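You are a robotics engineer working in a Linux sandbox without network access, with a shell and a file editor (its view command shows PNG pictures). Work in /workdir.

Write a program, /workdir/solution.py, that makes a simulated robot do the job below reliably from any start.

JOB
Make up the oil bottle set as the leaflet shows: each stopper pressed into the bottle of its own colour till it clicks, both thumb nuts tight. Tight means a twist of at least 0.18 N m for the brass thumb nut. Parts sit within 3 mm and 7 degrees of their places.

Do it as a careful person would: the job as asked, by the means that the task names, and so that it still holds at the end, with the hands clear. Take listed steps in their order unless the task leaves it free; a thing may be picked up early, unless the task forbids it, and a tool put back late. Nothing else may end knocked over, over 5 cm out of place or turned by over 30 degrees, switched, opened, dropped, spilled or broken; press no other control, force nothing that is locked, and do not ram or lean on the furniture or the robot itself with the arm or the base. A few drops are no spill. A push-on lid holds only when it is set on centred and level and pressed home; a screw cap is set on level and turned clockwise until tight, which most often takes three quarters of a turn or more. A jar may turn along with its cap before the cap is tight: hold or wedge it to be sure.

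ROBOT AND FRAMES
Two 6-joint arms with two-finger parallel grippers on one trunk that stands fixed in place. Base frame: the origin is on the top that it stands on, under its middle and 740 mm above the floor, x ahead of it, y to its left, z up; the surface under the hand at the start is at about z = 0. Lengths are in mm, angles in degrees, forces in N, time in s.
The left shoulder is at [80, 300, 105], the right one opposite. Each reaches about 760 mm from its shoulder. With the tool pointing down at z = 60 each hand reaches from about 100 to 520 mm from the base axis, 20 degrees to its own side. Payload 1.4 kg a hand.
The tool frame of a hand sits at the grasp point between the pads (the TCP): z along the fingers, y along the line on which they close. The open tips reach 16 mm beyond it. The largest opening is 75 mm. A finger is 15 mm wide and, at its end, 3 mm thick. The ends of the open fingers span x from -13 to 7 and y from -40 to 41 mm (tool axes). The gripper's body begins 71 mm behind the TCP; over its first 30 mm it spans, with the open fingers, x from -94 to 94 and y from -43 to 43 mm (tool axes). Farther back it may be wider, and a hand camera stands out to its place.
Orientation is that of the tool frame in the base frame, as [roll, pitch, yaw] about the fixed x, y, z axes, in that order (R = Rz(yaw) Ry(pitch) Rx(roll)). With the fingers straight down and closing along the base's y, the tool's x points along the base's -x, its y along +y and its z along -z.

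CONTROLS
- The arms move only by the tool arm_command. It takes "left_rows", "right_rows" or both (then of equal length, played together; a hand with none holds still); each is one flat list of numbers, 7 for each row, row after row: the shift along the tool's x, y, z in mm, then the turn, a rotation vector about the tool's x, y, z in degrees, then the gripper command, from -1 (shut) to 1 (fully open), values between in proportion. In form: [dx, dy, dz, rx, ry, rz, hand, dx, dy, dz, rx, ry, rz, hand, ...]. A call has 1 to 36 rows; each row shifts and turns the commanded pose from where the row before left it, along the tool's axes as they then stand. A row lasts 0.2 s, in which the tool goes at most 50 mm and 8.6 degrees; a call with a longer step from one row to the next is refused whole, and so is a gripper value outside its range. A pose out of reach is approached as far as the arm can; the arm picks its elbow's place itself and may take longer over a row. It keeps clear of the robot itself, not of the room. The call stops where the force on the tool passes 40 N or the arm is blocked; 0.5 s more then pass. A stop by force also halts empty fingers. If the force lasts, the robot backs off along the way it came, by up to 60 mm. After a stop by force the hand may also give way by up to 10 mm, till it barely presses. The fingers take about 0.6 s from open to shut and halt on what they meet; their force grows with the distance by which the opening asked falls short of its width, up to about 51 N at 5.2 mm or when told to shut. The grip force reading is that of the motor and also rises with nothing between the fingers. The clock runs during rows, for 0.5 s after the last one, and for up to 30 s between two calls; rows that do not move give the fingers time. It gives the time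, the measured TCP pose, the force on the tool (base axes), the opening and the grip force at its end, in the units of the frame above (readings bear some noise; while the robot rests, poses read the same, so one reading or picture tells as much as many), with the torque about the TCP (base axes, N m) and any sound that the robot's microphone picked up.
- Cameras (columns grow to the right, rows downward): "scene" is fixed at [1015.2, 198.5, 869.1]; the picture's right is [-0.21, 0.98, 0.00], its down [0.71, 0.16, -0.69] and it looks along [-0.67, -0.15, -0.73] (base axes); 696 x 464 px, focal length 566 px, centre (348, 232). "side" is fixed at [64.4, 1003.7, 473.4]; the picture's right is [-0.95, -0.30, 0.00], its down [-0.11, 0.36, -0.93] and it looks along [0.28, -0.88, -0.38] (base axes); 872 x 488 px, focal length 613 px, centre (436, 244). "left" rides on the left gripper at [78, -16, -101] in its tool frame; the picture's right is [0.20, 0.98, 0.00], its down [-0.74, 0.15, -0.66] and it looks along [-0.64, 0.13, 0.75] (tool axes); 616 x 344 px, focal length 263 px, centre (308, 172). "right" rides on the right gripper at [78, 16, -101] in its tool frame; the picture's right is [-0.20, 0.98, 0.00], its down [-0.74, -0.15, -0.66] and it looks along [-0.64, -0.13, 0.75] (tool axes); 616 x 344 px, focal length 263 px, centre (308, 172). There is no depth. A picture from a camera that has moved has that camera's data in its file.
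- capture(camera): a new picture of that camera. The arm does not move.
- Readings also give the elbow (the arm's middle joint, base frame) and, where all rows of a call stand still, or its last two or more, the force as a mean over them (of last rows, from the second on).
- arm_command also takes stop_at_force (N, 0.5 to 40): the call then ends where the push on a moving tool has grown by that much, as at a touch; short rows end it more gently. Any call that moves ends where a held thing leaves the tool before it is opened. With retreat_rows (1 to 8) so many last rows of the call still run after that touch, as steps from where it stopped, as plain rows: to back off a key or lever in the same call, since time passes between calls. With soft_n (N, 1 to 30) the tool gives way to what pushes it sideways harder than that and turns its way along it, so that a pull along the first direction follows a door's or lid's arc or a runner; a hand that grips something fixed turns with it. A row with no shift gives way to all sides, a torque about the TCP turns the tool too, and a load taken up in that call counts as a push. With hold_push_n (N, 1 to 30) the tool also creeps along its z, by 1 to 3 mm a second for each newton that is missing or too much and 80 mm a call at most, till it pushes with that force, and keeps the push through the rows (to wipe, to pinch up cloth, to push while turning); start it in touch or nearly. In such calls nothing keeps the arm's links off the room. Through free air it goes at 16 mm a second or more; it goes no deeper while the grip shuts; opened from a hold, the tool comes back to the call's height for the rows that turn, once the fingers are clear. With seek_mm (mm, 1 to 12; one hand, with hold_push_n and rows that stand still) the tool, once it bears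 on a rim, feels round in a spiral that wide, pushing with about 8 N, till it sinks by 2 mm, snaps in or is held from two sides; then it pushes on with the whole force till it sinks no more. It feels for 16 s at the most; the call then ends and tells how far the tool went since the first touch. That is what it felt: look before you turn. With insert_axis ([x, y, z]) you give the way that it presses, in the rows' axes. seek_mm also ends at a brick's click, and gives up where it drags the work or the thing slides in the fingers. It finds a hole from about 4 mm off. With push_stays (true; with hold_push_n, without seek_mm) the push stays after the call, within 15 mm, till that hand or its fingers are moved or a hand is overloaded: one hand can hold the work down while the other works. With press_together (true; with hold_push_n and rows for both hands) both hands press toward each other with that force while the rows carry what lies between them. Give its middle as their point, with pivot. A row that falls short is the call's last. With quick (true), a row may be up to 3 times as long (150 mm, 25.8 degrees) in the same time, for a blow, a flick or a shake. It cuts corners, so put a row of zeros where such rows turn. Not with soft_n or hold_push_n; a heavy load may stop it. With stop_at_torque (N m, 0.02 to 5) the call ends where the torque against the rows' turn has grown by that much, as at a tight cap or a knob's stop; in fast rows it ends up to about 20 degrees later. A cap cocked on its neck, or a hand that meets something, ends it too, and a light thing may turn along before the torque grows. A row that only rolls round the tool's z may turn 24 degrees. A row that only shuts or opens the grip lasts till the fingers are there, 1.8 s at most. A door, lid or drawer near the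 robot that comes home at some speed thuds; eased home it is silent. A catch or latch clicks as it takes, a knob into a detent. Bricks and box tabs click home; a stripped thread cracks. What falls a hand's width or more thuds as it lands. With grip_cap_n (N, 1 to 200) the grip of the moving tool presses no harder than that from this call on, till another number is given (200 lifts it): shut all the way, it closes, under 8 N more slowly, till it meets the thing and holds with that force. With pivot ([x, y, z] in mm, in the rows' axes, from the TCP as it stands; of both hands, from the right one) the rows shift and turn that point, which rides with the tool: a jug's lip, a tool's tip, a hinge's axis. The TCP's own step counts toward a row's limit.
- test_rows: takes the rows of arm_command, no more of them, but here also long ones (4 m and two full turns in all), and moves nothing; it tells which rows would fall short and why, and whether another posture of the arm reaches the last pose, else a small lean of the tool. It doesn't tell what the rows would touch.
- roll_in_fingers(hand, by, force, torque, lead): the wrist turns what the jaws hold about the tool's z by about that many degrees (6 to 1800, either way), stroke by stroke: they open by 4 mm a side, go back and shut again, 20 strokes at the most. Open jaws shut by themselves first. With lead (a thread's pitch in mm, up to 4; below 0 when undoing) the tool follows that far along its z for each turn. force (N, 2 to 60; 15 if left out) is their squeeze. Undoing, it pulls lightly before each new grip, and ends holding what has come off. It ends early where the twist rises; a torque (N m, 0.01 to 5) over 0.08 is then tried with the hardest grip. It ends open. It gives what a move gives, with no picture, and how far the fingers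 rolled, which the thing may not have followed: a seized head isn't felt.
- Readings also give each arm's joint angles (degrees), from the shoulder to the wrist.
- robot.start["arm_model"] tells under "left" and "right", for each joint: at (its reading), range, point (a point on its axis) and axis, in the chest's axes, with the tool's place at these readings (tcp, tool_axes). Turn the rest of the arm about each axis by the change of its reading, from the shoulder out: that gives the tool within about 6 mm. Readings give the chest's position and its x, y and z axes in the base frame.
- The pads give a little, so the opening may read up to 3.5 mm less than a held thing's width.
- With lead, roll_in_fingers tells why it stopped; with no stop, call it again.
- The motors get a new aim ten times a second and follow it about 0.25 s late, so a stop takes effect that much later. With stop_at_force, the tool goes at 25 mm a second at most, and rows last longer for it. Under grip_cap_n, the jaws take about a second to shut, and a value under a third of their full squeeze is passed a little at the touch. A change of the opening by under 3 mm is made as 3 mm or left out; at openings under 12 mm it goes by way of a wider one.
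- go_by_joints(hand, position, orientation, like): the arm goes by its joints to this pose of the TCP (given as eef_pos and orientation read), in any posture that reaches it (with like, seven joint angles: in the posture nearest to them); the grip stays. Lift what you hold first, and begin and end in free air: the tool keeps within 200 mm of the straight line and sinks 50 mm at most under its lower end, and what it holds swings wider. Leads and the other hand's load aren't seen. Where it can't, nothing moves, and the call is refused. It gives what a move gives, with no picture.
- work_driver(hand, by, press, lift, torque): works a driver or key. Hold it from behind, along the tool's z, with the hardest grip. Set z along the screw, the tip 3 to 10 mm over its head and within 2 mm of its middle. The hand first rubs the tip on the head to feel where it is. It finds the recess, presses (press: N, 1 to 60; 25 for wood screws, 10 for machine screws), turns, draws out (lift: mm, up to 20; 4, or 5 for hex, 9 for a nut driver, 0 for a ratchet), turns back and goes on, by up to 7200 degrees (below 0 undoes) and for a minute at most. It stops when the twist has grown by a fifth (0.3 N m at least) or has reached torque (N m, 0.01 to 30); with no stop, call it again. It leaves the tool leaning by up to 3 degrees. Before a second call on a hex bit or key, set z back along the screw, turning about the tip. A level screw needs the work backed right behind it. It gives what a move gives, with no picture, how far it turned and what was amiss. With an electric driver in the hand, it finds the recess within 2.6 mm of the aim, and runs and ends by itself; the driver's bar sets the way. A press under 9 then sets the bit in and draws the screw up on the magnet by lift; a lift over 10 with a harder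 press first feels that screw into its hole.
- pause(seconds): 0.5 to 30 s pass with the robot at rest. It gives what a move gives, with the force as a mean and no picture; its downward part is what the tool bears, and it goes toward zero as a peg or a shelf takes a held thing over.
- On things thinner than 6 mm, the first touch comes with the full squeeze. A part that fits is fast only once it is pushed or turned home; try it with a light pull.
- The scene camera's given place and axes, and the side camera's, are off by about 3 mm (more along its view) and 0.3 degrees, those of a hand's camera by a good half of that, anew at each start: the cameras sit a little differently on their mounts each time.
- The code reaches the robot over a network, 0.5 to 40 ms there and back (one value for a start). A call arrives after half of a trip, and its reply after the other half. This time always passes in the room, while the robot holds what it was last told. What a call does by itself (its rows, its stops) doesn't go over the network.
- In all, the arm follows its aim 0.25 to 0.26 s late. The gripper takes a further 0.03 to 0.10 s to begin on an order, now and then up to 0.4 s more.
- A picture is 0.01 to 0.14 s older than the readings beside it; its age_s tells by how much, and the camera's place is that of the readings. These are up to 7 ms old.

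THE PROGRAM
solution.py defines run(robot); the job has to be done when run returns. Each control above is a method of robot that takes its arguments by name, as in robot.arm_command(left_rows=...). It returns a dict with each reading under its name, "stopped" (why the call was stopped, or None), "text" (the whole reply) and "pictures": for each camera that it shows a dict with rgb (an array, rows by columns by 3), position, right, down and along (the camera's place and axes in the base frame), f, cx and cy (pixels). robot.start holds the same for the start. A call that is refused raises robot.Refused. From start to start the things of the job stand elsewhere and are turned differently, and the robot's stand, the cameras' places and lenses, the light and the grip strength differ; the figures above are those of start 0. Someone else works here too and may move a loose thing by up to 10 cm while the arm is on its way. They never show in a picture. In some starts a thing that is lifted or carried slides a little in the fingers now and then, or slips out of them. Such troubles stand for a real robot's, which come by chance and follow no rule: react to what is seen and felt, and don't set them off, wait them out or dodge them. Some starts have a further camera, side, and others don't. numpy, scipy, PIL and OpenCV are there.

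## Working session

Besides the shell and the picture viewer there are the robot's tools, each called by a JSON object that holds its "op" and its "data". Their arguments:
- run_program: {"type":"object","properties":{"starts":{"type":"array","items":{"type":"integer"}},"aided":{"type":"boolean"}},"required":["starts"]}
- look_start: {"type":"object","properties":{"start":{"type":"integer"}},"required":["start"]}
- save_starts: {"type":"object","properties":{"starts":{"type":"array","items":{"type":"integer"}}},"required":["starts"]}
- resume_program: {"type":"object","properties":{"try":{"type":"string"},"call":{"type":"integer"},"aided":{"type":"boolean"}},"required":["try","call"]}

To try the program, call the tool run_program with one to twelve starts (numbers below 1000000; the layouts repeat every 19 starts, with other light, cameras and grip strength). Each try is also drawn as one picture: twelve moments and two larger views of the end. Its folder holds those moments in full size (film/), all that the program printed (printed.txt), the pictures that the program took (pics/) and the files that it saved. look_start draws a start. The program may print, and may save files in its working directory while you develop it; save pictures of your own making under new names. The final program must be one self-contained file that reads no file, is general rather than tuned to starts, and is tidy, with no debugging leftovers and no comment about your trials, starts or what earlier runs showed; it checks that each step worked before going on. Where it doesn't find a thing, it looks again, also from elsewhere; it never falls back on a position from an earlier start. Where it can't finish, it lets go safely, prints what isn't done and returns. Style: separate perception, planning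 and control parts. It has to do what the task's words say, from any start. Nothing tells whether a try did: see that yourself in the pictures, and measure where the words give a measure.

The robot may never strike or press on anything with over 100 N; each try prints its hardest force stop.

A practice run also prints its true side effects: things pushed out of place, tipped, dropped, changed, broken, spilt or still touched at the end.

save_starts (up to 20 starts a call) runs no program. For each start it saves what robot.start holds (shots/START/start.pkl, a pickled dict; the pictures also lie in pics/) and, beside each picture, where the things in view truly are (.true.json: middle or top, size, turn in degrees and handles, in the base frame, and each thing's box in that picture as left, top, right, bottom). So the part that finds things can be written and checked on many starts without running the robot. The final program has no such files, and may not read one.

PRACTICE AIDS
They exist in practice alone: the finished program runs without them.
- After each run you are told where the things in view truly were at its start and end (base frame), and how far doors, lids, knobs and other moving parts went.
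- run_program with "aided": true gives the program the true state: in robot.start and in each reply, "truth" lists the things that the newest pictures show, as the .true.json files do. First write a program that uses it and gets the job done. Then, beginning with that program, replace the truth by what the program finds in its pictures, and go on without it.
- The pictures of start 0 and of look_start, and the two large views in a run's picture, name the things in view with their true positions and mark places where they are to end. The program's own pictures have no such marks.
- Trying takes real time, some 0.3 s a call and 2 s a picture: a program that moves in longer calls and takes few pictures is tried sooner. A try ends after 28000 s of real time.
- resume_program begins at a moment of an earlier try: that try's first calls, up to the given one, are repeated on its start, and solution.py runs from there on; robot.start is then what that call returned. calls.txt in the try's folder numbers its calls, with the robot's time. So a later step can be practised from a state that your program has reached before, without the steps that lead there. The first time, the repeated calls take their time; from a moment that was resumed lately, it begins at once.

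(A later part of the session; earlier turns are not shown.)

```bash
cd /workdir; cat src/a_head.py src/b_shapes.py src/c_arm.py
```

```text
"""Makes up the oil bottle set."""
import collections
import functools
import itertools

import cv2
import numpy as np
from scipy.linalg import block_diag
from scipy.sparse.csgraph import dijkstra
from scipy.spatial import ConvexHull
from scipy.spatial.distance import cdist
from scipy.spatial.transform import Rotation

# ======================================================================
# Geometry
# ======================================================================
RAD = np.pi / 180
UP = np.array([0.0, 0.0, 1.0])


def unit(v):
    v = np.asarray(v, float)
    return v / np.maximum(np.linalg.norm(v, axis=-1, keepdims=True), 1e-12)


def dot(a, b):
    return (a * b).sum(-1)


def rot(vector):
    return Rotation.from_rotvec(np.array(vector, float)).as_matrix()


def rotvec(matrix):
    return Rotation.from_matrix(matrix).as_rotvec()


def frame(rotation=None, place=(0, 0, 0)):
    """A 4 x 4 pose (or a stack of them)."""
    rotation = np.eye(3) if rotation is None else rotation
    place = np.asarray(place, float)
    pose = np.zeros(np.broadcast_shapes(rotation.shape[:-2], place.shape[:-1]) + (4, 4))
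    pose[..., :3, :3] = rotation
    pose[..., :3, 3] = place
    pose[..., 3, 3] = 1
    return pose


def shift(x=0.0, y=0.0, z=0.0):
    return frame(None, (x, y, z))


def turn(axis, angle):
    """The pose of a turn about coordinate axis 0, 1 or 2."""
    pose = np.zeros(np.shape(angle) + (4, 4)) + np.eye(4)
    i, j = (axis + 1) % 3, (axis + 2) % 3
    pose[..., i, i] = pose[..., j, j] = np.cos(angle)
    pose[..., j, i], pose[..., i, j] = np.sin(angle), -np.sin(angle)
    return pose


def inverse(pose):
    back = np.swapaxes(pose[..., :3, :3], -1, -2)
    return frame(back, -(back @ pose[..., :3, 3:])[..., 0])


def carry(pose, points):
    """Points taken from a pose's own axes into those of its parent."""
    points = np.asarray(points, float)
    if points.ndim == 1:
        return pose[..., :3, :3] @ points + pose[..., :3, 3]
    return points @ np.swapaxes(pose[..., :3, :3], -1, -2) + pose[..., None, :3, 3]


def nudged(pose, step):
    """The pose after a step (turn, shift) given in its own axes."""
    return pose @ frame(rot(step[:3]), step[3:])


def step_between(first, second):
    """The step (turn, shift) in the first pose's axes that leads to the second."""
    change = inverse(first) @ second
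    return np.concatenate([rotvec(change[..., :3, :3]), change[..., :3, 3]], -1)


def yaw_of(pose):
    return np.arctan2(pose[1, 0], pose[0, 0])


def wrapped(angle, period=2 * np.pi):
    return (angle + period / 2) % period - period / 2


def adjoint(pose):
    """Takes a step in a pose's own axes into those of its parent."""
    rotation = pose[:3, :3]
    return np.block([[rotation, np.zeros((3, 3))],
                     [np.cross(pose[:3, 3], rotation.T).T, rotation]])


def spread(degrees, millimetres):
    """The covariance of a step with these standard deviations."""
    return np.diag(np.r_[np.ones(3) * degrees * RAD, np.ones(3) * millimetres] ** 2)


def moved(pose, by):
    """The pose shifted along its parent's axes."""
    return frame(None, by) @ pose
# ======================================================================
# Shapes of the parts
# ======================================================================
class Solid:
    """A convex piece of a shape."""

    def __init__(self, points):
        self.points = np.asarray(points, float)
        planes = ConvexHull(self.points).equations
        self.planes = planes[np.unique(planes.round(4), axis=0, return_index=True)[1]]
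        self.middle = (self.points.min(0) + self.points.max(0)) / 2
        self.radius = np.linalg.norm(self.points - self.middle, axis=1).max()

    def depth(self, points):
        """About the distance of points from the surface, below zero inside."""
        return (points @ self.planes[:, :3].T + self.planes[:, 3]).max(-1)

    def hides(self, points, eye, grow):
        """Which points the piece, grown by so many mm, hides from the eye."""
        sight = eye - points
        part = np.clip(dot(self.middle - points, sight) / dot(sight, sight), 0, 1)
        miss = points + part[:, None] * sight - self.middle
        hidden = dot(miss, miss) < (self.radius + abs(grow)) ** 2
        if hidden.any():
            start = points[hidden] @ self.planes[:, :3].T + self.planes[:, 3] - grow
            rate = sight[hidden] @ self.planes[:, :3].T
            cross = -start / np.where(np.abs(rate) < 1e-9, 1e-9, rate)
            enter = np.where(rate <= -1e-9, cross, 0).max(1)
            leave = np.where(rate > -1e-9, cross, 1).min(1)
            hidden[hidden] = np.maximum(enter, 0) < np.minimum(leave, 1)
        return hidden


def corners(low, high):
    return np.array(list(itertools.product(*zip(low, high))), float)


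def circle(count):
    angle = (np.arange(count) + 0.5) * 2 * np.pi / count
    return np.stack([np.cos(angle), np.sin(angle), 0 * angle], 1)


def section(count, square):
    """Outward directions round a circle or a rounded square, and the square's own points."""
    out = circle(count)
    if not square:
        return out, 0 * out
    corner, flat = out[:count // 4:2], np.linspace(0.8, -0.8, 7)[:, None]
    out = np.vstack([corner, 0 * flat + (0, 1, 0)])
    flat = np.vstack([np.sign(corner), flat * (1, 0, 0) + (0, 1, 0)])
    return [np.vstack(carry(turn(2, np.arange(4) * np.pi / 2), part)) for part in (out, flat)]


def mirrored(low, high, axes=(0, 1)):
    signs = itertools.product(*[(1, -1) if k in axes else (1,) for k in range(3)])
    return [(np.multiply(low, sign), np.multiply(high, sign)) for sign in signs]


class Shape:
    """Solids, sharp edges and smooth skins of a thing, in its own axes.

    An edge sample is a row of point, tangent, the normals of its two faces and
    its paint.  A skin is a grid of points with their normals."""

    def __init__(self):
        self.solids, self.skins = [], []
        self.edges = np.zeros((0, 13))

    def _edge(self, points, tangent, first, second, paint):
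        rows = np.broadcast_arrays(points, tangent, first, second)
        rows = np.hstack([*rows, np.full((len(points), 1), PAINTS.index(paint))])
        self.edges = np.vstack([self.edges, rows])

    def boxes(self, boxes, paint, spacing=3.0):
        """Adds boxes (low corner, high corner) as one piece, without seams."""
        solids = [Solid(corners(*box)) for box in boxes]
        self.solids += solids
        axes = np.eye(3)
        for box, along, sides in itertools.product(boxes, range(3), np.ndindex(2, 2)):
            low, high = np.sort(np.array(box, float), axis=0)
            count = max(1, int((high - low)[along] / spacing))
            points = np.zeros((count, 3))
            points[:, along] = low[along] + (np.arange(count) + 0.5) * (high - low)[along] / count
            normals = []
            for axis, side in zip(((along + 1) % 3, (along + 2) % 3), sides):
                points[:, axis] = (low, high)[side][axis]
                normals.append(axes[axis] * (2 * side - 1))
            filled = [np.min([s.depth(points + 0.2 * (a * normals[0] + b * normals[1]))
                              for s in solids], 0) < 0 for a, b in ((1, -1), (-1, 1), (1, 1))]
            self._edge(points[~np.any(filled, 0)], axes[along], *normals, paint)
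            for k in (0, 1):
                hollow = filled[k] & filled[2] & ~filled[1 - k]
                self._edge(points[hollow], axes[along], -normals[k], normals[1 - k], "crease")
        return self

    def rim(self, radius, z, first, second, paint, at=(0, 0, 0), square=0.0):
        """Adds a round edge between two faces with normals (outward, up)."""
        out, flat = section(4 * int(np.clip(radius * 0.8, 4, 14)), square)
        points = np.add(at, radius * out + square * flat + z * UP)
        faces = [out * a + UP * b for a, b in (first, second)]
        self._edge(points, np.cross(UP, out), *faces, paint)
        return self

    def turned(self, profile, paint, at=(0, 0, 0)):
        """Adds a turned body.  Its profile runs up the outside in rows of radius, height
        and, where the section is a rounded square, half the length of its flats."""
        rows = np.array([(*row, 0)[:3] for row in profile], float)
        run = np.diff(rows, axis=0)
        normal = unit(np.stack([run[:, 1], -run[:, 0] - run[:, 2]], 1))
        sharp = dot(normal[:-1], normal[1:]) < np.cos(48 * RAD)
        for k in np.flatnonzero(sharp):
            convex = normal[k, 0] * normal[k + 1, 1] > normal[k, 1] * normal[k + 1, 0]
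            self.rim(*rows[k + 1, :2], normal[k], normal[k + 1], paint if convex else "crease",
                     at, rows[k + 1, 2])
        out, flat = section(48, rows[:, 2].any())
        for piece in np.split(np.arange(len(run)), np.flatnonzero(sharp) + 1):
            levels = []
            for k in piece:
                count = max(2, int(np.hypot(*run[k, :2]) / 2.0))
                levels += [rows[k] + run[k] * (n + 0.5) / count for n in range(count)]
            radius, z, square = np.array(levels).T[:, :, None, None]
            if np.ptp(z) > 1 and radius.max() > 0 and run[piece, 1].sum() > 0:
                grid = np.add(at, radius * out + square * flat + z * UP)
                rise = np.gradient(grid, axis=0)
                self.skins.append((grid, unit(np.cross(np.cross(UP, out), rise)),
                                   PAINTS.index(paint)))
        return self

    def plug(self, profile, at=(0, 0, 0)):
        """Adds the convex solid round a turned profile."""
        out = circle(16)
        self.solids.append(Solid(np.vstack([
            np.add(at, row[0] * out + row[1] * UP + (*row, 0)[2] * np.sign(out))
            for row in profile])))
        return self

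    def tube(self, inner, outer, low, high):
        out = circle(12)
        for pair in zip(out, np.roll(out, 1, 0)):
            self.solids.append(Solid([r * o + z * UP for o in pair for r in (inner * 1.03, outer)
                                      for z in (low, high)]))
        return self

    def join(self, other, at):
        """Adds the solids and sharp edges of another shape."""
        self.solids += [Solid(solid.points + at) for solid in other.solids]
        self.edges = np.vstack([self.edges, other.edges + np.r_[at, np.zeros(10)]])
        return self

    def outline(self, eye):
        """The edges that face an eye: points, the normals of the planes through them and the
        eye (pointing off the thing), their paints, and whether each lies on the silhouette."""
        points, tangent, first, second = (self.edges[:, k:k + 3] for k in (0, 3, 6, 9))
        paint = self.edges[:, 12].astype(int)
        sight = unit(eye - points)
        facing = np.stack([dot(first, sight), dot(second, sight)])
        hollow = paint == PAINTS.index("crease")
        seen = np.where(hollow, facing.min(0) > 0.15, facing.max(0) > 0.02)
        seen &= (facing.min(0) < 0.02) | (facing.min(0) > 0.12)
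        across = np.cross(tangent, sight)
        seen &= dot(across, across) > 0.04
        across = unit(across) * np.where(dot(across, first + second) < 0, -1, 1)[:, None]
        found = [(points[seen], across[seen], paint[seen], (facing.min(0) < 0.02)[seen])]
        for grid, normal, colour in self.skins:
            lean = dot(normal, eye - grid)
            for axis in (0, 1):
                here = np.nonzero(lean * np.roll(lean, -1, axis) < 0)
                if axis == 0:
                    here = tuple(index[here[0] < len(lean) - 1] for index in here)
                beside = list(here)
                beside[axis] = (here[axis] + 1) % lean.shape[axis]
                beside = tuple(beside)
                part = (lean[here] / (lean[here] - lean[beside]))[:, None]
                found.append((grid[here] + part * (grid[beside] - grid[here]),
                              unit(normal[here] + part * (normal[beside] - normal[here])),
                              np.full(len(part), colour), np.ones(len(part), bool)))
        return [np.concatenate(column) for column in zip(*found)]


PAINTS = ("crease", "oak", "beech", "brass", "pale", "dark", "green", "blue", "black", "white")
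STUDS = (-82, 82)


def caddy_shape():
    boxes = [((-94, -68, 0), (94, 68, 9)),
             *mirrored((2.6, 57, 1), (68, 68, 45)), *mirrored((-9, 62.6, 1), (9, 68, 45), [1]),
             *mirrored((57, 3.4, 1), (68, 68, 45)), *mirrored((62.6, -9, 1), (68, 9, 45), [0]),
             *mirrored((73.4, -10.5, 1), (90.8, 10.5, 184.2), [0])]
    shape, stud = Shape().boxes(boxes, "oak"), [(2.8, 184.2), (2.8, 209), (0, 209)]
    for x in STUDS:
        shape.turned(stud, "brass", (x, 0, 0)).plug(stud[:2], (x, 0, 0))
    return shape


def bottle_shape(paint):
    body = [(7.5, 2.5, 17.3), (7.5, 81, 17.3), (7.6, 85.5, 16.6), (8.5, 89, 13), (12, 94.5, 1.5)]
    neck = [(11.8, 97), (11.8, 128), (8.5, 128), (8.5, 100)]
    return (Shape().turned([(0, 2.5, 17.3), *body, *neck], paint).plug(body)
            .tube(8.5, 11.8, 92, 128))


def ring_shape(inner, outer, low, high, paint):
    middle = (inner, (low + high) / 2)
    profile = [middle, (inner, low), (outer, low), (outer, high), (inner, high), middle]
    return Shape().turned(profile, paint).tube(inner, outer, low, high)


def stopper_shape(paint):
    head, cork = [(13.1, 0), (13.1, 12.8), (8.5, 17.6)], [(5.9, -16), (7.9, -12.6), (7.9, 0)]
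    return (Shape().turned([(7.9, 0), *head, (0, 18)], paint).turned([(0, -16), *cork], "oak")
            .plug(head).plug(cork))


def divider_shape(half, slot, band, paint):
    return Shape().boxes([((-61.5, -half, band[0]), (61.5, half, band[1])),
                          *mirrored((slot, -half, 0), (61.5, half, 56), [0])], paint)


def bar_shape(size, holes, radius, paint):
    shape = Shape().boxes([(np.multiply(size, (-0.5, -0.5, 0)), np.multiply(size, (0.5, 0.5, 1)))],
                          paint)
    for x in holes:
        shape.rim(radius, size[2], (0, 1), (-1, 0), paint, (x, 0, 0))
    return shape


def rest_shape():
    return Shape().boxes([((-66.7, -21.7, 0), (66.7, 21.7, 4)),
                          *mirrored((53.2, -21.7, 1), (66.7, 21.7, 23), [0])], "beech")


def leaflet_shape():
    shape = Shape().boxes([((-211, 0, 0), (211, 2, 299))], "white", 8)
    return shape.join(Shape().boxes([((78, -0.5, 12), (175, 0, 83))], "oak", 5), (0, 0, 0))


class Kind:
    """A sort of thing.

    hull: boxes (low corner, high corner, radius of the upright edges) that hold it.
    rests: its poses on the table, but for their place and turn.
    turns: how many turns about its own z look alike.
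    mark: a point of it and the paint that shows there."""

    def __init__(self, shape, hull, turns, mark, rests=(np.eye(4),), carries=(), most_lean=0):
        self.shape, self.turns, self.mark, self.rests = shape, turns, mark, rests
        self.most_lean = most_lean
        low, high, self.rounding = (np.array(column, float) for column in zip(*hull))
        self.middles, self.halves = (low + high) / 2, np.abs(high - low) / 2
        self.bounds = corners((self.middles - self.halves).min(0), (self.middles + self.halves).max(0))
        self.middle, self.size = self.bounds.mean(0), np.linalg.norm(np.ptp(self.bounds, axis=0))
        self.carries, self.loaded = carries, Shape().join(shape, (0, 0, 0)) if carries else shape
        for name, at in carries:
            self.loaded.join(KINDS[name].shape, at)

    def balls(self):
        """Balls (middle, radius) that roughly fill the hull."""
        balls = []
        for middle, half in zip(self.middles, self.halves):
            radius = max(half.min(), half.max() / 9)
            spans = [np.linspace(-h, h, int(h / radius + 1.7)) for h in np.maximum(half - radius, 0)]
            balls += [(*(middle + at), radius * 1.1) for at in itertools.product(*spans)]
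        return np.array(balls)

    def distance(self, points):
        """How far points in its axes lie outside the hull."""
        out = np.abs(points[..., None, :] - self.middles) - self.halves
        flat = out[..., :2] + self.rounding[:, None]
        flat = (np.linalg.norm(np.maximum(flat, 0), axis=-1) + np.minimum(flat.max(-1), 0)
                - self.rounding)
        high = out[..., 2]
        return (np.hypot(np.maximum(flat, 0), np.maximum(high, 0))
                + np.minimum(np.maximum(flat, high), 0)).min(-1)


def block(x, y, low, high, rounding=0, at=0):
    return (at - x, -y, low), (at + x, y, high), rounding


def disc(radius, low, high, at=0):
    return block(radius, radius, low, high, radius, at)


COLOURS = ("black", "green", "blue", "white")
KINDS = {}
KINDS["caddy"] = Kind(caddy_shape(), [
    block(94, 68, 0, 9), *[(*box, 0) for box in mirrored((57, -68, 0), (68, 68, 45), [0])
                           + mirrored((-68, 57, 0), (68, 68, 45), [1])],
    *[block(9, 10.5, 0, 184.2, 0, x) for x in STUDS], *[disc(3, 184, 209, x) for x in STUDS]],
    2, ((0, 0, 30), "oak"), most_lean=15)
KINDS["pale divider"] = Kind(divider_shape(3, 2.6, (0, 28), "pale"), [block(61.5, 3, 0, 56)],
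                             2, ((0, 0, 20), "pale"), [shift(z=3) @ turn(0, np.pi / 2)])
KINDS["dark divider"] = Kind(divider_shape(2, 3.6, (28, 56), "dark"), [block(61.5, 2, 0, 56)],
                             2, ((0, 0, 36), "dark"), [shift(z=2) @ turn(0, np.pi / 2)])
KINDS["handle"] = Kind(bar_shape((192, 22, 12), STUDS, 4, "oak"), [block(96, 11, 0, 12)],
                       2, ((0, 0, 6), "oak"))
KINDS["rack"] = Kind(bar_shape((150, 90, 20), (), 0, "beech"), [block(75, 45, 0, 20)],
                     1, ((0, 0, 20), "beech"),
                     carries=(("pale divider", (0, -24, 6)), ("dark divider", (0, 24, 6))))
KINDS["rest"] = Kind(rest_shape(), [block(67, 22, 0, 4), block(7, 22, 0, 23, 0, -60),
                                    block(7, 22, 0, 23, 0, 60)],
                     2, ((0, 0, 29), "oak"), carries=(("handle", (0, 0, 23)),))
KINDS["block"] = Kind(bar_shape((210, 40, 24), (-78, -26, 26, 78), 9.5, "beech"),
                      [block(105, 20, 0, 24)], 2, ((0, 0, 24), "beech"))
KINDS["leaflet"] = Kind(leaflet_shape(), [((-212, -2, -5), (212, 30, 300), 0)],
                        1, ((126, 0, 48), "oak"), [turn(0, -29.5 * RAD)])
KINDS["collar"] = Kind(ring_shape(13.8, 19.9, 0, 11, "oak"), [disc(20, 0, 11)], 24, ((0, 0, 8), "oak"))
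KINDS["nut"] = Kind(ring_shape(3.2, 12.7, 4, 16, "brass"), [disc(13, 0, 16)], 24, ((0, 0, 12), "brass"))
for _colour in COLOURS:
    KINDS[_colour + " bottle"] = Kind(
        bottle_shape(_colour), [block(25, 25, 0, 87, 7), block(19, 19, 80, 93, 10), disc(12, 90, 128)],
        4, ((0, 0, 50), _colour), most_lean=35)
    KINDS[_colour + " stopper"] = Kind(
        stopper_shape(_colour), [disc(13.2, 0, 18), disc(8, -16, 0)], 24,
        ((0, 0, -8), "oak") if _colour in ("white", "black") else ((0, 0, 8), _colour),
        [shift(z=13.3) @ turn(1, 93 * RAD), shift(z=12.4) @ turn(1, 69 * RAD)])
# ======================================================================
# The arms' geometry
# ======================================================================
SIDES = {"left": 1, "right": -1}
JOINT_AXES = (2, 1, 1, 1, 0, 2)
JOINT_POINTS = np.array([[60, 0, 0], [80, 0, 105], [80, 0, 369.05], [325, 0, 429],
                         [325, 0, 355], [325, 0, 355]])
TOOL_AT_ZERO = frame(np.diag([-1.0, 1.0, -1.0]), (281, 0, 188.7))
JOINT_LOW = np.array([-148, -88, -66, -178, -88, -118]) * RAD
JOINT_HIGH = np.array([148, 118, 85, -2, 88, 118]) * RAD
LINK_MASSES = ((1, (80, 0, 240), 1.2), (2, (210, 0, 415), 1.0), (3, (335, 0, 400), 0.45),
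               (4, (325, 0, 340), 0.4), (5, (320, 0, 270), 0.7))


def link_poses(side, joints):
    """How far each link is moved from its place at zero angles."""
    pose, poses = shift(y=300 * side), []
    for k, (axis, point) in enumerate(zip(JOINT_AXES, JOINT_POINTS)):
        step = turn(axis, joints[..., k])
        step[..., :3, 3] = point - step[..., :3, :3] @ point
        pose = pose @ step
        poses.append(pose)
    return poses


def tool_pose(side, joints):
    return link_poses(side, joints)[-1] @ TOOL_AT_ZERO


def joints_for(side, pose):
    """The joint angles for a tool pose, whatever their ranges; NaN out of reach."""
    wrist = carry(pose @ inverse(TOOL_AT_ZERO), JOINT_POINTS[5]) - (60, 300 * side, 0)
    swing = np.arctan2(wrist[..., 1], wrist[..., 0])
    rest = (turn(2, -swing) @ pose @ inverse(TOOL_AT_ZERO))[..., :3, :3]
    pitch = np.arctan2(rest[..., 0, 2], rest[..., 2, 2])
    out = np.hypot(wrist[..., 0], wrist[..., 1]) + 74 * np.sin(pitch) - 20
    up = wrist[..., 2] + 74 * np.cos(pitch) - 105
    upper, fore = 264.05, np.hypot(245, 59.95)
    bend = (out ** 2 + up ** 2 - upper ** 2 - fore ** 2) / (2 * upper * fore)
    bend = np.arccos(np.where(np.abs(bend) < 0.99, bend, np.nan))
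    lift = np.arctan2(out, up) - np.arctan2(fore * np.sin(bend), upper + fore * np.cos(bend))
    elbow = bend - np.arctan2(245, 59.95)
    return np.stack([swing, lift, elbow, wrapped(pitch - lift - elbow + 1.5) - 1.5,
                     np.arcsin(np.clip(-rest[..., 1, 2], -1, 1)),
                     np.arctan2(rest[..., 1, 0], rest[..., 1, 1])], -1)


def joint_room(joints):
    """The least distance of a joint from the end of its range, or of the wrist from the first
    joint's axis; far below zero out of reach."""
    room = np.minimum(joints - JOINT_LOW, JOINT_HIGH - joints).min(-1)
    lift, fore, pitch = np.moveaxis(np.cumsum(joints[..., 1:4], -1), -1, 0)
    out = 20 + 264 * np.sin(lift) + 245 * np.cos(fore) + 60 * np.sin(fore) - 74 * np.sin(pitch)
    return np.nan_to_num(np.minimum(room, (out - 45) / 300), nan=-9)


def joint_effects(side, joints):
    """The tool's step, in its own axes, for a turn of each joint."""
    links = link_poses(side, joints)
    back = inverse(links[-1] @ TOOL_AT_ZERO)
    return np.stack([adjoint(back @ link @ shift(*point))[:, axis]
                     for link, axis, point in zip(links, JOINT_AXES, JOINT_POINTS)], 1)


def weight_torques(side, joints):
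    """The torque of the arm's own weight at each joint, in N m."""
    links = link_poses(side, joints)
    torques = np.zeros(joints.shape)
    total = moment = 0
    for k, place, mass in LINK_MASSES[::-1]:
        total, moment = total + mass, moment + mass * carry(links[k], place)
        lever = moment - total * carry(links[k], JOINT_POINTS[k])
        axis = links[k][..., :3, JOINT_AXES[k]]
        torques[..., k] = 0.00981 * (axis[..., 1] * lever[..., 0] - axis[..., 0] * lever[..., 1])
    return torques


def finger_corners(opening, side):
    """The corners of one finger in the tool's axes."""
    return np.array([(x, side * (opening / 2 + y), z) for x, inner, outer, z in (
        (7, 0, 2.5, 12), (-5, 0, 2.5, 12), (7, 1, 6, -16), (-30, 1, 6, -16),
        (7, 3, 23, -54), (-62, 3, 23, -54), (7, 3, 23, -72), (-62, 3, 23, -72))
        for y in (inner, outer)])


def gripper_solids(opening):
    """What of the gripper blocks its own camera's view."""
    reach = max(opening / 2 + 23, 44)
    return [Solid(finger_corners(opening, -1)), Solid(finger_corners(opening, 1)),
            Solid(corners((-90, -reach, -90), (7, reach, -66)))]


def chain_of_balls(start, end, count, radius):
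    return np.c_[np.linspace(start, end, count), np.full(count, radius)]


LINK_BALLS = (
    (1, chain_of_balls((80, 0, 140), (80, 0, 369), 7, 48)),
    (2, np.vstack([chain_of_balls((100, 0, 400), (140, 0, 429), 2, 50),
                   chain_of_balls((180, 0, 429), (325, 0, 429), 5, 45)])),
    (3, np.array([(375, 0, 400, 40), (375, 0, 355, 42), (395, 0, 355, 42)])),
    (4, np.array([(325, 0, 355, 42)])))
LINK_COUNT = sum(len(balls) for _, balls in LINK_BALLS)


@functools.lru_cache(64)
def hand_balls(side, opening):
    """Balls (middle, radius) that cover a hand, in the tool's axes, with a little to spare."""
    balls = [chain_of_balls((-44, 0, -105), (-44, 0, -140), 3, 33), [(-82, 0, -95, 19)],
             chain_of_balls((-8, -4 * side, -132), (68, -15 * side, -116), 14, 5.5),
             [(82, -17 * side, -105, 26)]]
    balls += [chain_of_balls((-81, y, -76), (-3, y, -76), 5, 15) for y in (-32, -11, 11, 32)]
    for z, back, half, count in ((13.5, -4, 1.6, 4), (7, -8, 2.2, 4), (0, -13, 2.8, 5),
                                 (-8, -19, 3.4, 5), (-17, -25, 4.5, 5), (-28, -33, 7, 4),
                                 (-41, -42, 10, 4), (-57, -85, 13, 6)):
        y = opening / 2 + half - 0.04 * z
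        balls += [chain_of_balls((8 - half, s * y, z), (back, s * y, z), count, half) for s in (-1, 1)]
    return np.vstack(balls)


def arm_balls(side, joints, held):
    """The middles and radii of the balls over an arm's links and of those that its tool holds."""
    links = link_poses(side, joints)
    parts = [(links[k], balls) for k, balls in LINK_BALLS] + [(links[5] @ TOOL_AT_ZERO, held)]
    return (np.concatenate([carry(pose, balls[:, :3]) for pose, balls in parts], -2),
            np.concatenate([balls[:, 3] for _, balls in parts]))
```

```bash
cd /workdir; cat src/d_belief.py src/e_vision.py
```

```text
# ======================================================================
# Perception: what is known about the arms, the cameras and the things
# ======================================================================
class Belief:
    """One Kalman filter over the errors of all poses."""

    def __init__(self):
        self.covariance = np.zeros((0, 0))
        self.nodes = []

    def enrol(self, node, covariance):
        start = len(self.covariance)
        self.covariance = block_diag(self.covariance, covariance)
        self.nodes.append(node)
        return slice(start, len(self.covariance))

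    def between(self, first, second):
        """The second node's pose in the first's axes (None: the room's), and its derivative."""
        pose, change = second.locate()
        if first is None:
            return pose, change
        base, base_change = first.locate()
        pose = inverse(base) @ pose
        return pose, change - adjoint(inverse(pose)) @ base_change

    def expect(self, first, second):
        """The second node's pose in the first's axes, and its covariance."""
        pose, change = self.between(first, second)
        return pose, change @ self.covariance @ change.T

    def observe(self, first, second, pose, information, pull=np.zeros(6)):
        """Takes in a measured pose of the second node in the first's axes.  A step x from
        that pose costs x information x / 2 - pull x."""
        total = np.zeros(len(self.covariance))
        for _ in range(3):
            now, change = self.between(first, second)
            shared = self.covariance @ change.T
            gain = shared @ np.linalg.inv(np.eye(6) + information @ change @ shared)
            step = gain @ (pull - information @ (step_between(pose, now) - change @ total)) - total
            total += step
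            for node in self.nodes:
                node.correct(step[node.slot])
            if np.abs(change @ step)[:3].max() < 0.3 * RAD:
                break
        self.covariance -= gain @ information @ shared.T
        self.covariance = (self.covariance + self.covariance.T) / 2

    def loosen(self, node, covariance):
        self.covariance[node.slot, node.slot] += covariance

    def reset(self, node, parent, pose, covariance):
        node.parent, node.pose = parent, pose
        self.covariance[node.slot] = self.covariance[:, node.slot] = 0
        self.loosen(node, covariance)

    def hand_over(self, node, parent):
        """From now on the node rides on this parent."""
        node.pose, change = self.between(parent, node)
        node.parent = parent
        self.covariance[node.slot] = change @ self.covariance
        self.covariance[:, node.slot] = self.covariance @ change.T


class Node:
    """A pose in the filter.  It rides on its parent, or stands in the room."""

    def __init__(self, belief, parent, pose, covariance):
        self.belief, self.parent, self.pose = belief, parent, pose
        self.slot = belief.enrol(self, covariance)

    def locate(self):
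        """The pose in the room, and its derivative by the filter's state."""
        if self.parent is None:
            pose, change = self.pose, np.zeros((6, len(self.belief.covariance)))
        else:
            pose, change = self.parent.locate()
            pose, change = pose @ self.pose, adjoint(inverse(self.pose)) @ change
        change[:, self.slot] += np.eye(6)
        return pose, change

    def where(self):
        return self.pose if self.parent is None else self.parent.where() @ self.pose

    def correct(self, step):
        if step.any():
            self.pose = nudged(self.pose, step)


class Arm:
    """An arm's readings, and by how much its tool truly lies off them.

    The errors are, six of each: the joints' zeros, their sag under weight, their slack
    (which changes as they move), the base's pose and the tool's pose (which has slack too)."""

    ZERO = np.array([2.5, 1.5, 0.7, 1.8, 2.8, 1.8]) * RAD
    SAG = np.array([0, 0.09, 0.15, 0.3, 0.6, 0]) * RAD
    SLACK = np.r_[np.array([0.1, 0.1, 0.1, 0.15, 0.2, 0.25]) * RAD, [0.05 * RAD] * 3, [0.7] * 3]

    def __init__(self, belief, name, readings):
        self.belief, self.name, self.side = belief, name, SIDES[name]
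        self.errors = np.r_[np.zeros(6), self.SAG, np.zeros(18)]
        self.slot = belief.enrol(self, block_diag(
            np.diag(np.r_[self.ZERO, 0.7 * self.SAG] ** 2), spread(0.35, 2.5),
            np.diag(self.SLACK ** 2)))
        self.joints = self.memo = None
        self.read(readings)

    def read(self, readings):
        """Takes in new readings; the slack is the less known the farther the joints went."""
        value = {key[len(self.name) + 1:]: item for key, item in readings.items()
                 if key.startswith(self.name + "_")}
        joints = (np.array(value["joint angles"])[[0, 1, 3, 4, 5, 6]] - (0, 0, 90, 90, 90, 0)) * RAD
        joints *= (-self.side, 1, 1, 1, self.side, self.side)
        if self.joints is not None:
            way = np.linalg.norm(joints - self.joints) / RAD
            self.unsettle(way / 40 + min(way, 2) / 25)
        self.joints, self.memo = joints, None
        self.reading = frame(Rotation.from_euler("xyz", value["orientation"], degrees=True)
                             .as_matrix(), value["eef_pos"])
        self.opening, self.force = value["opening"], np.array(value["force"])
        self.torque = np.array(value["wrist_torque"])

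    def unsettle(self, amount):
        kept = np.exp(-amount)
        slack = slice(self.slot.start + 18, self.slot.stop)
        self.errors[18:] *= kept
        self.belief.covariance[slack] *= kept
        self.belief.covariance[:, slack] *= kept
        self.belief.covariance[slack, slack] += np.diag(self.SLACK ** 2) * (1 - kept ** 2)
        self.memo = None

    def strain(self, millimetres):
        """Allows for the links' giving way to a push by about so much."""
        tool = slice(self.slot.start + 24, self.slot.stop)
        self.belief.covariance[tool, tool] += level_spread(
            self.where(), millimetres / 6, np.array([0.5, 0.5, 1]) * millimetres)

    def bent(self, joints):
        """The true angles at these readings."""
        zero, sag, _, slack, _ = self.errors.reshape(5, 6)
        return joints + zero + sag * weight_torques(self.side, joints) + slack

    def base(self):
        return nudged(shift(300), self.errors[12:18]) @ shift(-300)

    def tool_at(self, joints):
        return nudged(self.base() @ tool_pose(self.side, self.bent(joints)), self.errors[24:])

    def joints_to(self, pose):
        """The readings at which the tool truly has this pose."""
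        pose = inverse(self.base()) @ pose @ inverse(nudged(np.eye(4), self.errors[24:]))
        true = joints = joints_for(self.side, pose)
        for _ in range(2):
            known = np.nan_to_num(joints)
            joints = true + known - self.bent(known)
        return joints

    def where(self):
        if self.memo is None:
            self.memo = (self.tool_at(self.joints) @ inverse(tool_pose(self.side, self.joints))
                         @ self.reading)
        return self.memo

    def locate(self):
        pose = self.where()
        effects = joint_effects(self.side, self.bent(self.joints))
        change = np.zeros((6, len(self.belief.covariance)))
        change[:, self.slot] = np.hstack([
            effects, effects * weight_torques(self.side, self.joints),
            adjoint(inverse(pose) @ shift(300)), effects, np.eye(6)])
        return pose, change

    def correct(self, step):
        self.errors += step
        self.memo = None
# ======================================================================
# Perception: fitting a shape to a picture
# ======================================================================
def ramp(value, zero, one):
    return np.clip((value - zero) / (one - zero), 0, 1)


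def likeness(tones, paint):
    """How much tones (lightness, redness, blueness) look like a paint, from 0 to 1."""
    light, red, blue = cv2.split(cv2.GaussianBlur(tones, (0, 0), 1) if paint == "white" else tones)
    colour, hue = cv2.cartToPolar(red, -blue, angleInDegrees=True)
    tests = {
        "oak": ((colour, 0.2, 0.31), (hue, 32, 42), (hue, 78, 69), (light, -2, -1.4)),
        "beech": ((colour, 0.08, 0.16), (colour + 0.15 * light, 0.45, 0.3), (hue, 30, 42),
                  (hue, 78, 68)),
        "brass": ((colour + 0.5 * light.clip(0), 0.3, 0.5), (hue, 61, 69), (hue, 115, 100)),
        "pale": ((colour, 0.07, 0.14), (colour + 0.3 * light, 0.4, 0.3), (hue, 38, 48),
                 (hue, 85, 72), (light, -1.0, -0.4)),
        "dark": ((colour, 0.16, 0.28), (hue, 12, 24), (hue, 60, 51), (light, -0.1, -0.45)),
        "green": ((red, -0.06, -0.14), (blue, 0.02, -0.05)),
        "blue": ((blue - red, 0.15, 0.3), (blue, 0.03, 0.12)),
        "black": ((light, -0.5, -1.1), (red, -0.02, 0.07), (blue, -0.5, -0.3)),
        "white": ((red, 0.015, 0.04), (colour, 0.26, 0.16), (light, -1.0, -0.5)),
        "label": ((red, 0.42, 0.55), (np.abs(wrapped(hue - 15, 360)), 32, 22)),
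    }[paint]
    return np.min([ramp(*test) for test in tests], 0)


class Lens:
    """How a camera sees points that are given in its axes."""

    def __init__(self, data, blockers):
        self.focal, self.centre = data["f"], np.array([data["cx"], data["cy"]]) - 0.5
        self.size = np.array(np.shape(data["rgb"])[1::-1])
        self.blockers, self.balls = blockers, np.zeros((0, 4))

    def project(self, points):
        return points[..., :2] / np.maximum(points[..., 2:], 10) * self.focal + self.centre

    def rays(self, pixels):
        pixels = np.asarray(pixels, float)
        return np.concatenate([(pixels - self.centre) / self.focal, 0 * pixels[..., :1] + 1], -1)

    def shows(self, points):
        """Which points, in the camera's axes, lie in the picture and not behind the robot."""
        shown = (points[:, 2] > 25) & (np.abs(self.project(points) - self.size / 2)
                                       < self.size / 2 - 4).all(1)
        for solid in self.blockers:
            shown[shown] = ~solid.hides(points[shown], np.zeros(3), 2.0)
        sight = unit(points[shown])
        along = sight @ self.balls[:, :3].T
        hit = dot(self.balls[:, :3], self.balls[:, :3]) - along ** 2 < self.balls[:, 3] ** 2
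        shown[shown] = ~(hit & (along > 0) & (along < dot(sight, points[shown])[:, None])).any(1)
        return shown


class Picture(Lens):
    """A camera's picture, prepared for finding edges and paints."""

    def __init__(self, data, camera, blockers):
        super().__init__(data, blockers)
        self.camera, self.maps = camera, {}
        self.rgb = np.asarray(data["rgb"], np.float32)
        self.channels = self.rgb @ np.float32([[1 / 3, 0.7, -0.5], [1 / 3, 0, 1], [1 / 3, -0.7, -0.5]])

    def tones(self):
        """Each pixel's lightness, redness and blueness against those of the table."""
        if "tones" not in self.maps:
            logs = np.log(cv2.GaussianBlur(self.rgb, (0, 0), 0.6) + 10)
            tones = logs @ np.float32([[1 / 3, 1, 0], [1 / 3, -1, -1], [1 / 3, 0, 1]])
            pixels = np.mgrid[0:self.size[0]:6, 0:self.size[1]:6].reshape(2, -1).T
            pose = self.camera.where()
            rays = self.rays(pixels) @ pose[:3, :3].T
            ground = pose[:3, 3] - rays * pose[2, 3] / np.minimum(rays[:, 2:], -1e-3)
            bare = (np.abs(ground[:, :2] - (270, 50)) < (380, 650)).all(1)
            bare[bare] = self.shows(carry(inverse(pose), ground[bare]))
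            self.maps["tones"] = tones - self.camera.table_tone(
                tones[pixels[bare, 1], pixels[bare, 0]])
        return self.maps["tones"]

    def paint(self, name):
        """How much each pixel looks like a paint, from 0 to 1."""
        if name not in self.maps:
            self.maps[name] = likeness(self.tones(), name)
        return self.maps[name]

    def flow(self):
        """The edges' strength (up to 1) and direction, as twice their angle."""
        if "flow" not in self.maps:
            smooth = cv2.GaussianBlur(self.channels, (0, 0), 0.7)
            gx, gy = (cv2.Sobel(smooth, cv2.CV_32F, *way, scale=1 / 8) for way in ((1, 0), (0, 1)))
            xx, yy, xy = (cv2.transform(a * b, np.ones((1, 3))) for a, b in ((gx, gx), (gy, gy), (gx, gy)))
            norm = xx + yy + (1.5 + 0.03 * smooth[..., 0]) ** 2
            self.maps["flow"] = np.dstack([(xx - yy) / norm, 2 * xy / norm])
        return self.maps["flow"]

    def blurred(self, name, blur):
        if (name, blur) not in self.maps:
            image = self.flow() if name == "flow" else self.paint(name)
            self.maps[name, blur] = cv2.GaussianBlur(image, (0, 0), blur) if blur > 1 else image
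        return self.maps[name, blur]


def sample(image, pixels):
    """The image's values at an array of rows of pixels."""
    return cv2.remap(image, pixels.astype(np.float32), None, cv2.INTER_LINEAR,
                     borderMode=cv2.BORDER_REPLICATE)


def unhidden(points, things):
    """Which points, in a camera's axes, lie behind none of these things (kind, pose)."""
    free, sight = np.ones(len(points), bool), unit(points)
    for kind, pose in things:
        middle = carry(pose, kind.middle)
        along = sight @ middle
        near = free & (middle @ middle - along ** 2 < kind.size ** 2 / 4)
        near &= along - kind.size / 2 < dot(sight, points)
        if near.any():
            back = inverse(pose)
            own = carry(back, points[near])
            free[near] = ~np.any([solid.hides(own, back[:3, 3], 0.7) for solid in kind.shape.solids], 0)
    return free


class Contour:
    """The points on a shape's edges that a picture should show, at a pose in the camera's axes."""

    def __init__(self, picture, shape, pose, others=(), most=400):
        self.picture = picture
        eye = inverse(pose)[:3, 3]
        points, across, paints, outer = shape.outline(eye)
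        keep = np.arange(len(points))
        if len(keep) > 2 * most:
            keep = np.linspace(0, len(keep) - 1, 2 * most).astype(int)
        near = points[keep] + unit(eye - points[keep]) * 1.5
        keep = keep[~np.any([solid.hides(near, eye, -0.5) for solid in shape.solids], 0)]
        self.whole = max(len(keep), 1)
        keep = keep[picture.shows(carry(pose, points[keep]))]
        keep = keep[unhidden(carry(pose, points[keep]), others)]
        self.share = len(keep) / self.whole
        if len(keep) > most:
            keep = keep[np.linspace(0, len(keep) - 1, most).astype(int)]
        self.points, self.across = points[keep], across[keep]
        self.paints, self.outer = paints[keep], outer[keep]

    def __len__(self):
        return len(self.points)

    def absorb(self, other, pose):
        """Adds the points of another contour, which has this pose in the first one's axes."""
        self.points = np.vstack([self.points, carry(pose, other.points)])
        self.across = np.vstack([self.across, other.across @ pose[:3, :3].T])
        self.paints, self.outer = np.r_[self.paints, other.paints], np.r_[self.outer, other.outer]

    def drawn(self, pose, pick=slice(None)):
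        """The pixels of the points and the edges' normals there, at one pose or at many."""
        across = self.across[pick] @ np.swapaxes(pose[..., :2, :3], -1, -2)
        return self.picture.project(carry(pose, self.points[pick])), unit(across)

    def slopes(self, pose):
        """How far each pixel moves, in its two axes, for a step of the pose."""
        seen = carry(pose, self.points)
        lens = np.zeros((len(seen), 2, 3))
        lens[:, 0, 0] = lens[:, 1, 1] = 1
        lens[:, :, 2] = -seen[:, :2] / seen[:, 2:]
        lens = lens * (self.picture.focal / seen[:, 2, None, None]) @ pose[:3, :3]
        return np.concatenate([np.cross(self.points[:, None], lens), lens], 2)

    def scores(self, poses, blur, most=90):
        """How well the edges and paints agree with the picture at each pose."""
        pick = np.unique(np.linspace(0, len(self) - 1, most).astype(int))
        pixels, normals = self.drawn(poses, pick)
        flow = sample(self.picture.blurred("flow", blur), pixels)
        nx, ny = normals[..., 0], normals[..., 1]
        score = (flow[..., 0] * (nx * nx - ny * ny) + flow[..., 1] * 2 * nx * ny) * blur ** 0.6
        for paint in set(self.paints[pick]) - {PAINTS.index("crease")}:
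            image, mine = self.picture.blurred(PAINTS[paint], blur), self.paints[pick] == paint
            aside = normals[:, mine] * (0.8 + blur * 0.7)
            score[:, mine] += 0.7 * (sample(image, pixels[:, mine] - aside) - 0.6
                                     * self.outer[pick][mine] * sample(image, pixels[:, mine] + aside))
        return score.mean(1)

    def offsets(self, pose, reach):
        """How far along its normal each point's nearest edge lies, and how clear that is."""
        pixels, normals = self.drawn(pose)
        steps = np.arange(-reach - 1.5, reach + 1.51, 0.5)
        line = pixels[:, None] + normals[:, None] * steps[:, None]
        along = normals[:, None, ::-1] * (1, -1)
        values = sum(sample(self.picture.channels, line + along * k) for k in (-1, 0, 1)) / 3
        rise = np.linalg.norm(values[:, 4:] + values[:, 3:-1] - values[:, 1:-3] - values[:, :-4],
                              axis=2) / 2
        clear = (rise / (0.04 * values[:, 2:-2, 0] + 2.5))[:, 1:-1]
        steps = steps[3:-3]
        clear = (clear > 0.8) * clear ** 2 / (clear ** 2 + 4)
        clear *= (rise[:, 1:-1] >= rise[:, :-2]) & (rise[:, 1:-1] > rise[:, 2:])
        best = (clear * np.exp(-(steps / reach) ** 2 * 1.4)).argmax(1)
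        rows = np.arange(len(best))
        before, peak, after = (rise[rows, best + k] for k in range(3))
        fine = 0.25 * (before - after) / np.minimum(before - 2 * peak + after, -1e-6)
        return steps[best] + np.clip(fine, -0.5, 0.5), clear[rows, best]


def root_of(covariance):
    values, vectors = np.linalg.eigh(covariance)
    return vectors * np.sqrt(np.maximum(values, 0))


def search(contour, pose, covariance, effort=1200):
    """The best-scoring pose within the uncertainty about a pose, coarse to fine; and its score."""
    root = root_of(covariance)
    moves = contour.slopes(pose) @ root
    sizes, ways = np.linalg.eigh(np.einsum("nai,naj->ij", moves, moves) / len(moves))
    sizes, root = np.sqrt(np.maximum(sizes, 1e-9)), root @ ways
    blur = 1
    while blur < 16 and np.prod(np.maximum(1, 2.2 * sizes / blur)) > effort:
        blur *= 2
    random = np.random.default_rng(0)
    count = int(np.clip(3 * np.prod(np.maximum(1, 2.2 * sizes / blur)), 40, effort))
    tries = random.normal(size=(count, 6)) * 1.35 * (sizes > 0.3 * blur)
    tries[0] = 0
    for blur in [b for b in (16, 8, 4, 2, 1) if b <= blur] + [1]:
        steps = tries @ root.T
        poses = pose @ frame(rot(steps[:, :3]), steps[:, 3:])
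        scores = contour.scores(poses, blur)
        best = np.argsort(0.006 * dot(tries, tries) - scores)[:8]
        found = poses[best[0]], scores[best[0]]
        jitter = random.normal(size=(effort // 50, 8, 6)) * np.minimum(0.7, 0.6 * blur / sizes)
        jitter[0] = 0
        tries = (tries[best] + jitter).reshape(-1, 6)
    return found


class Fit:
    """A contour's pose, drawn onto the picture's edges from a start, under a prior."""

    def __init__(self, contour, start, prior, covariance, reaches=(3, 2.5, 2)):
        self.contour, self.pose = contour, start
        for reach in reaches:
            offsets, clear = contour.offsets(self.pose, reach)
            pixels, normals = contour.drawn(self.pose)
            slopes = np.einsum("na,nai->ni", normals, contour.slopes(self.pose))
            length = len(np.unique((pixels / 3).astype(int), axis=0))
            trust = np.sqrt(20 * length) / len(contour) / (0.25 * reach) ** 2
            away, step = step_between(self.pose, prior), np.zeros(6)
            for _ in range(4):
                weights = trust * clear / (1 + ((offsets - slopes @ step) / (0.25 * reach)) ** 2)
                self.information = (slopes.T * weights) @ slopes
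                pull = (slopes.T * weights) @ offsets
                step = away + covariance @ np.linalg.solve(
                    np.eye(6) + self.information @ covariance, pull - self.information @ away)
            self.pose, self.pull = nudged(self.pose, step), pull - self.information @ step
        self.length = length
        self.matched = np.mean((np.abs(offsets - slopes @ step) < 0.9) * np.minimum(2.5 * clear, 1))
        away = step_between(self.pose, prior)
        self.surprise = away @ np.linalg.solve(covariance + spread(0.1, 0.2), away)

    def painted(self):
        """How much of what lies just inside the contour has the right paint."""
        contour = self.contour
        pixels, normals = contour.drawn(self.pose)
        inside = [sample(contour.picture.paint(PAINTS[paint]),
                         (pixels - 1.5 * normals)[None, contour.paints == paint])[0]
                  for paint in set(contour.paints) - {PAINTS.index("crease")}]
        return min([part.mean() for part in inside if len(part) > 0.2 * len(contour)], default=0)

    def measurement(self):
        """The pose, information and pull for the filter, less what the shapes may be off."""
        soften = np.linalg.inv(np.eye(6) + self.information @ spread(0.1, 0.15))
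        return self.pose, soften @ self.information, soften @ self.pull


class Camera(Node):
    """A camera that is fixed in the room or rides on an arm."""

    def __init__(self, belief, data, arm=None):
        axes = np.array([data["right"], data["down"], data["along"]]).T
        pose = frame(Rotation.from_matrix(axes).as_matrix(), data["position"])
        if arm:
            super().__init__(belief, arm, inverse(arm.reading) @ pose, spread(0.2, 1.8))
        else:
            super().__init__(belief, None, pose, spread(0.35, (3, 3, 6)))
        self.data, self.tones = data, []

    def blockers(self, opening):
        back = inverse(self.pose)
        return [Solid(carry(back, solid.points)) for solid in gripper_solids(opening)]

    def lens(self, opening=None):
        return Lens(self.data, self.blockers(opening) if self.parent else [])

    def develop(self, data):
        return Picture(data, self, self.blockers(self.parent.opening) if self.parent else [])

    def table_tone(self, tones):
        """The table's tone in a picture, from pixels that look at it or at things on it."""
        usual = np.median(self.tones, 0) if self.tones else np.zeros(3)
        grey = tones[np.abs(tones[:, 1:] - usual[1:]).max(1) < (0.08 if self.tones else 0.22)]
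        if len(grey) > 150:
            self.tones.append(np.r_[np.percentile(grey[:, 0], 60), np.median(grey[:, 1:], 0)])
            return np.float32(self.tones[-1])
        return np.float32(usual if self.tones else (4.8, 0, 0))
```

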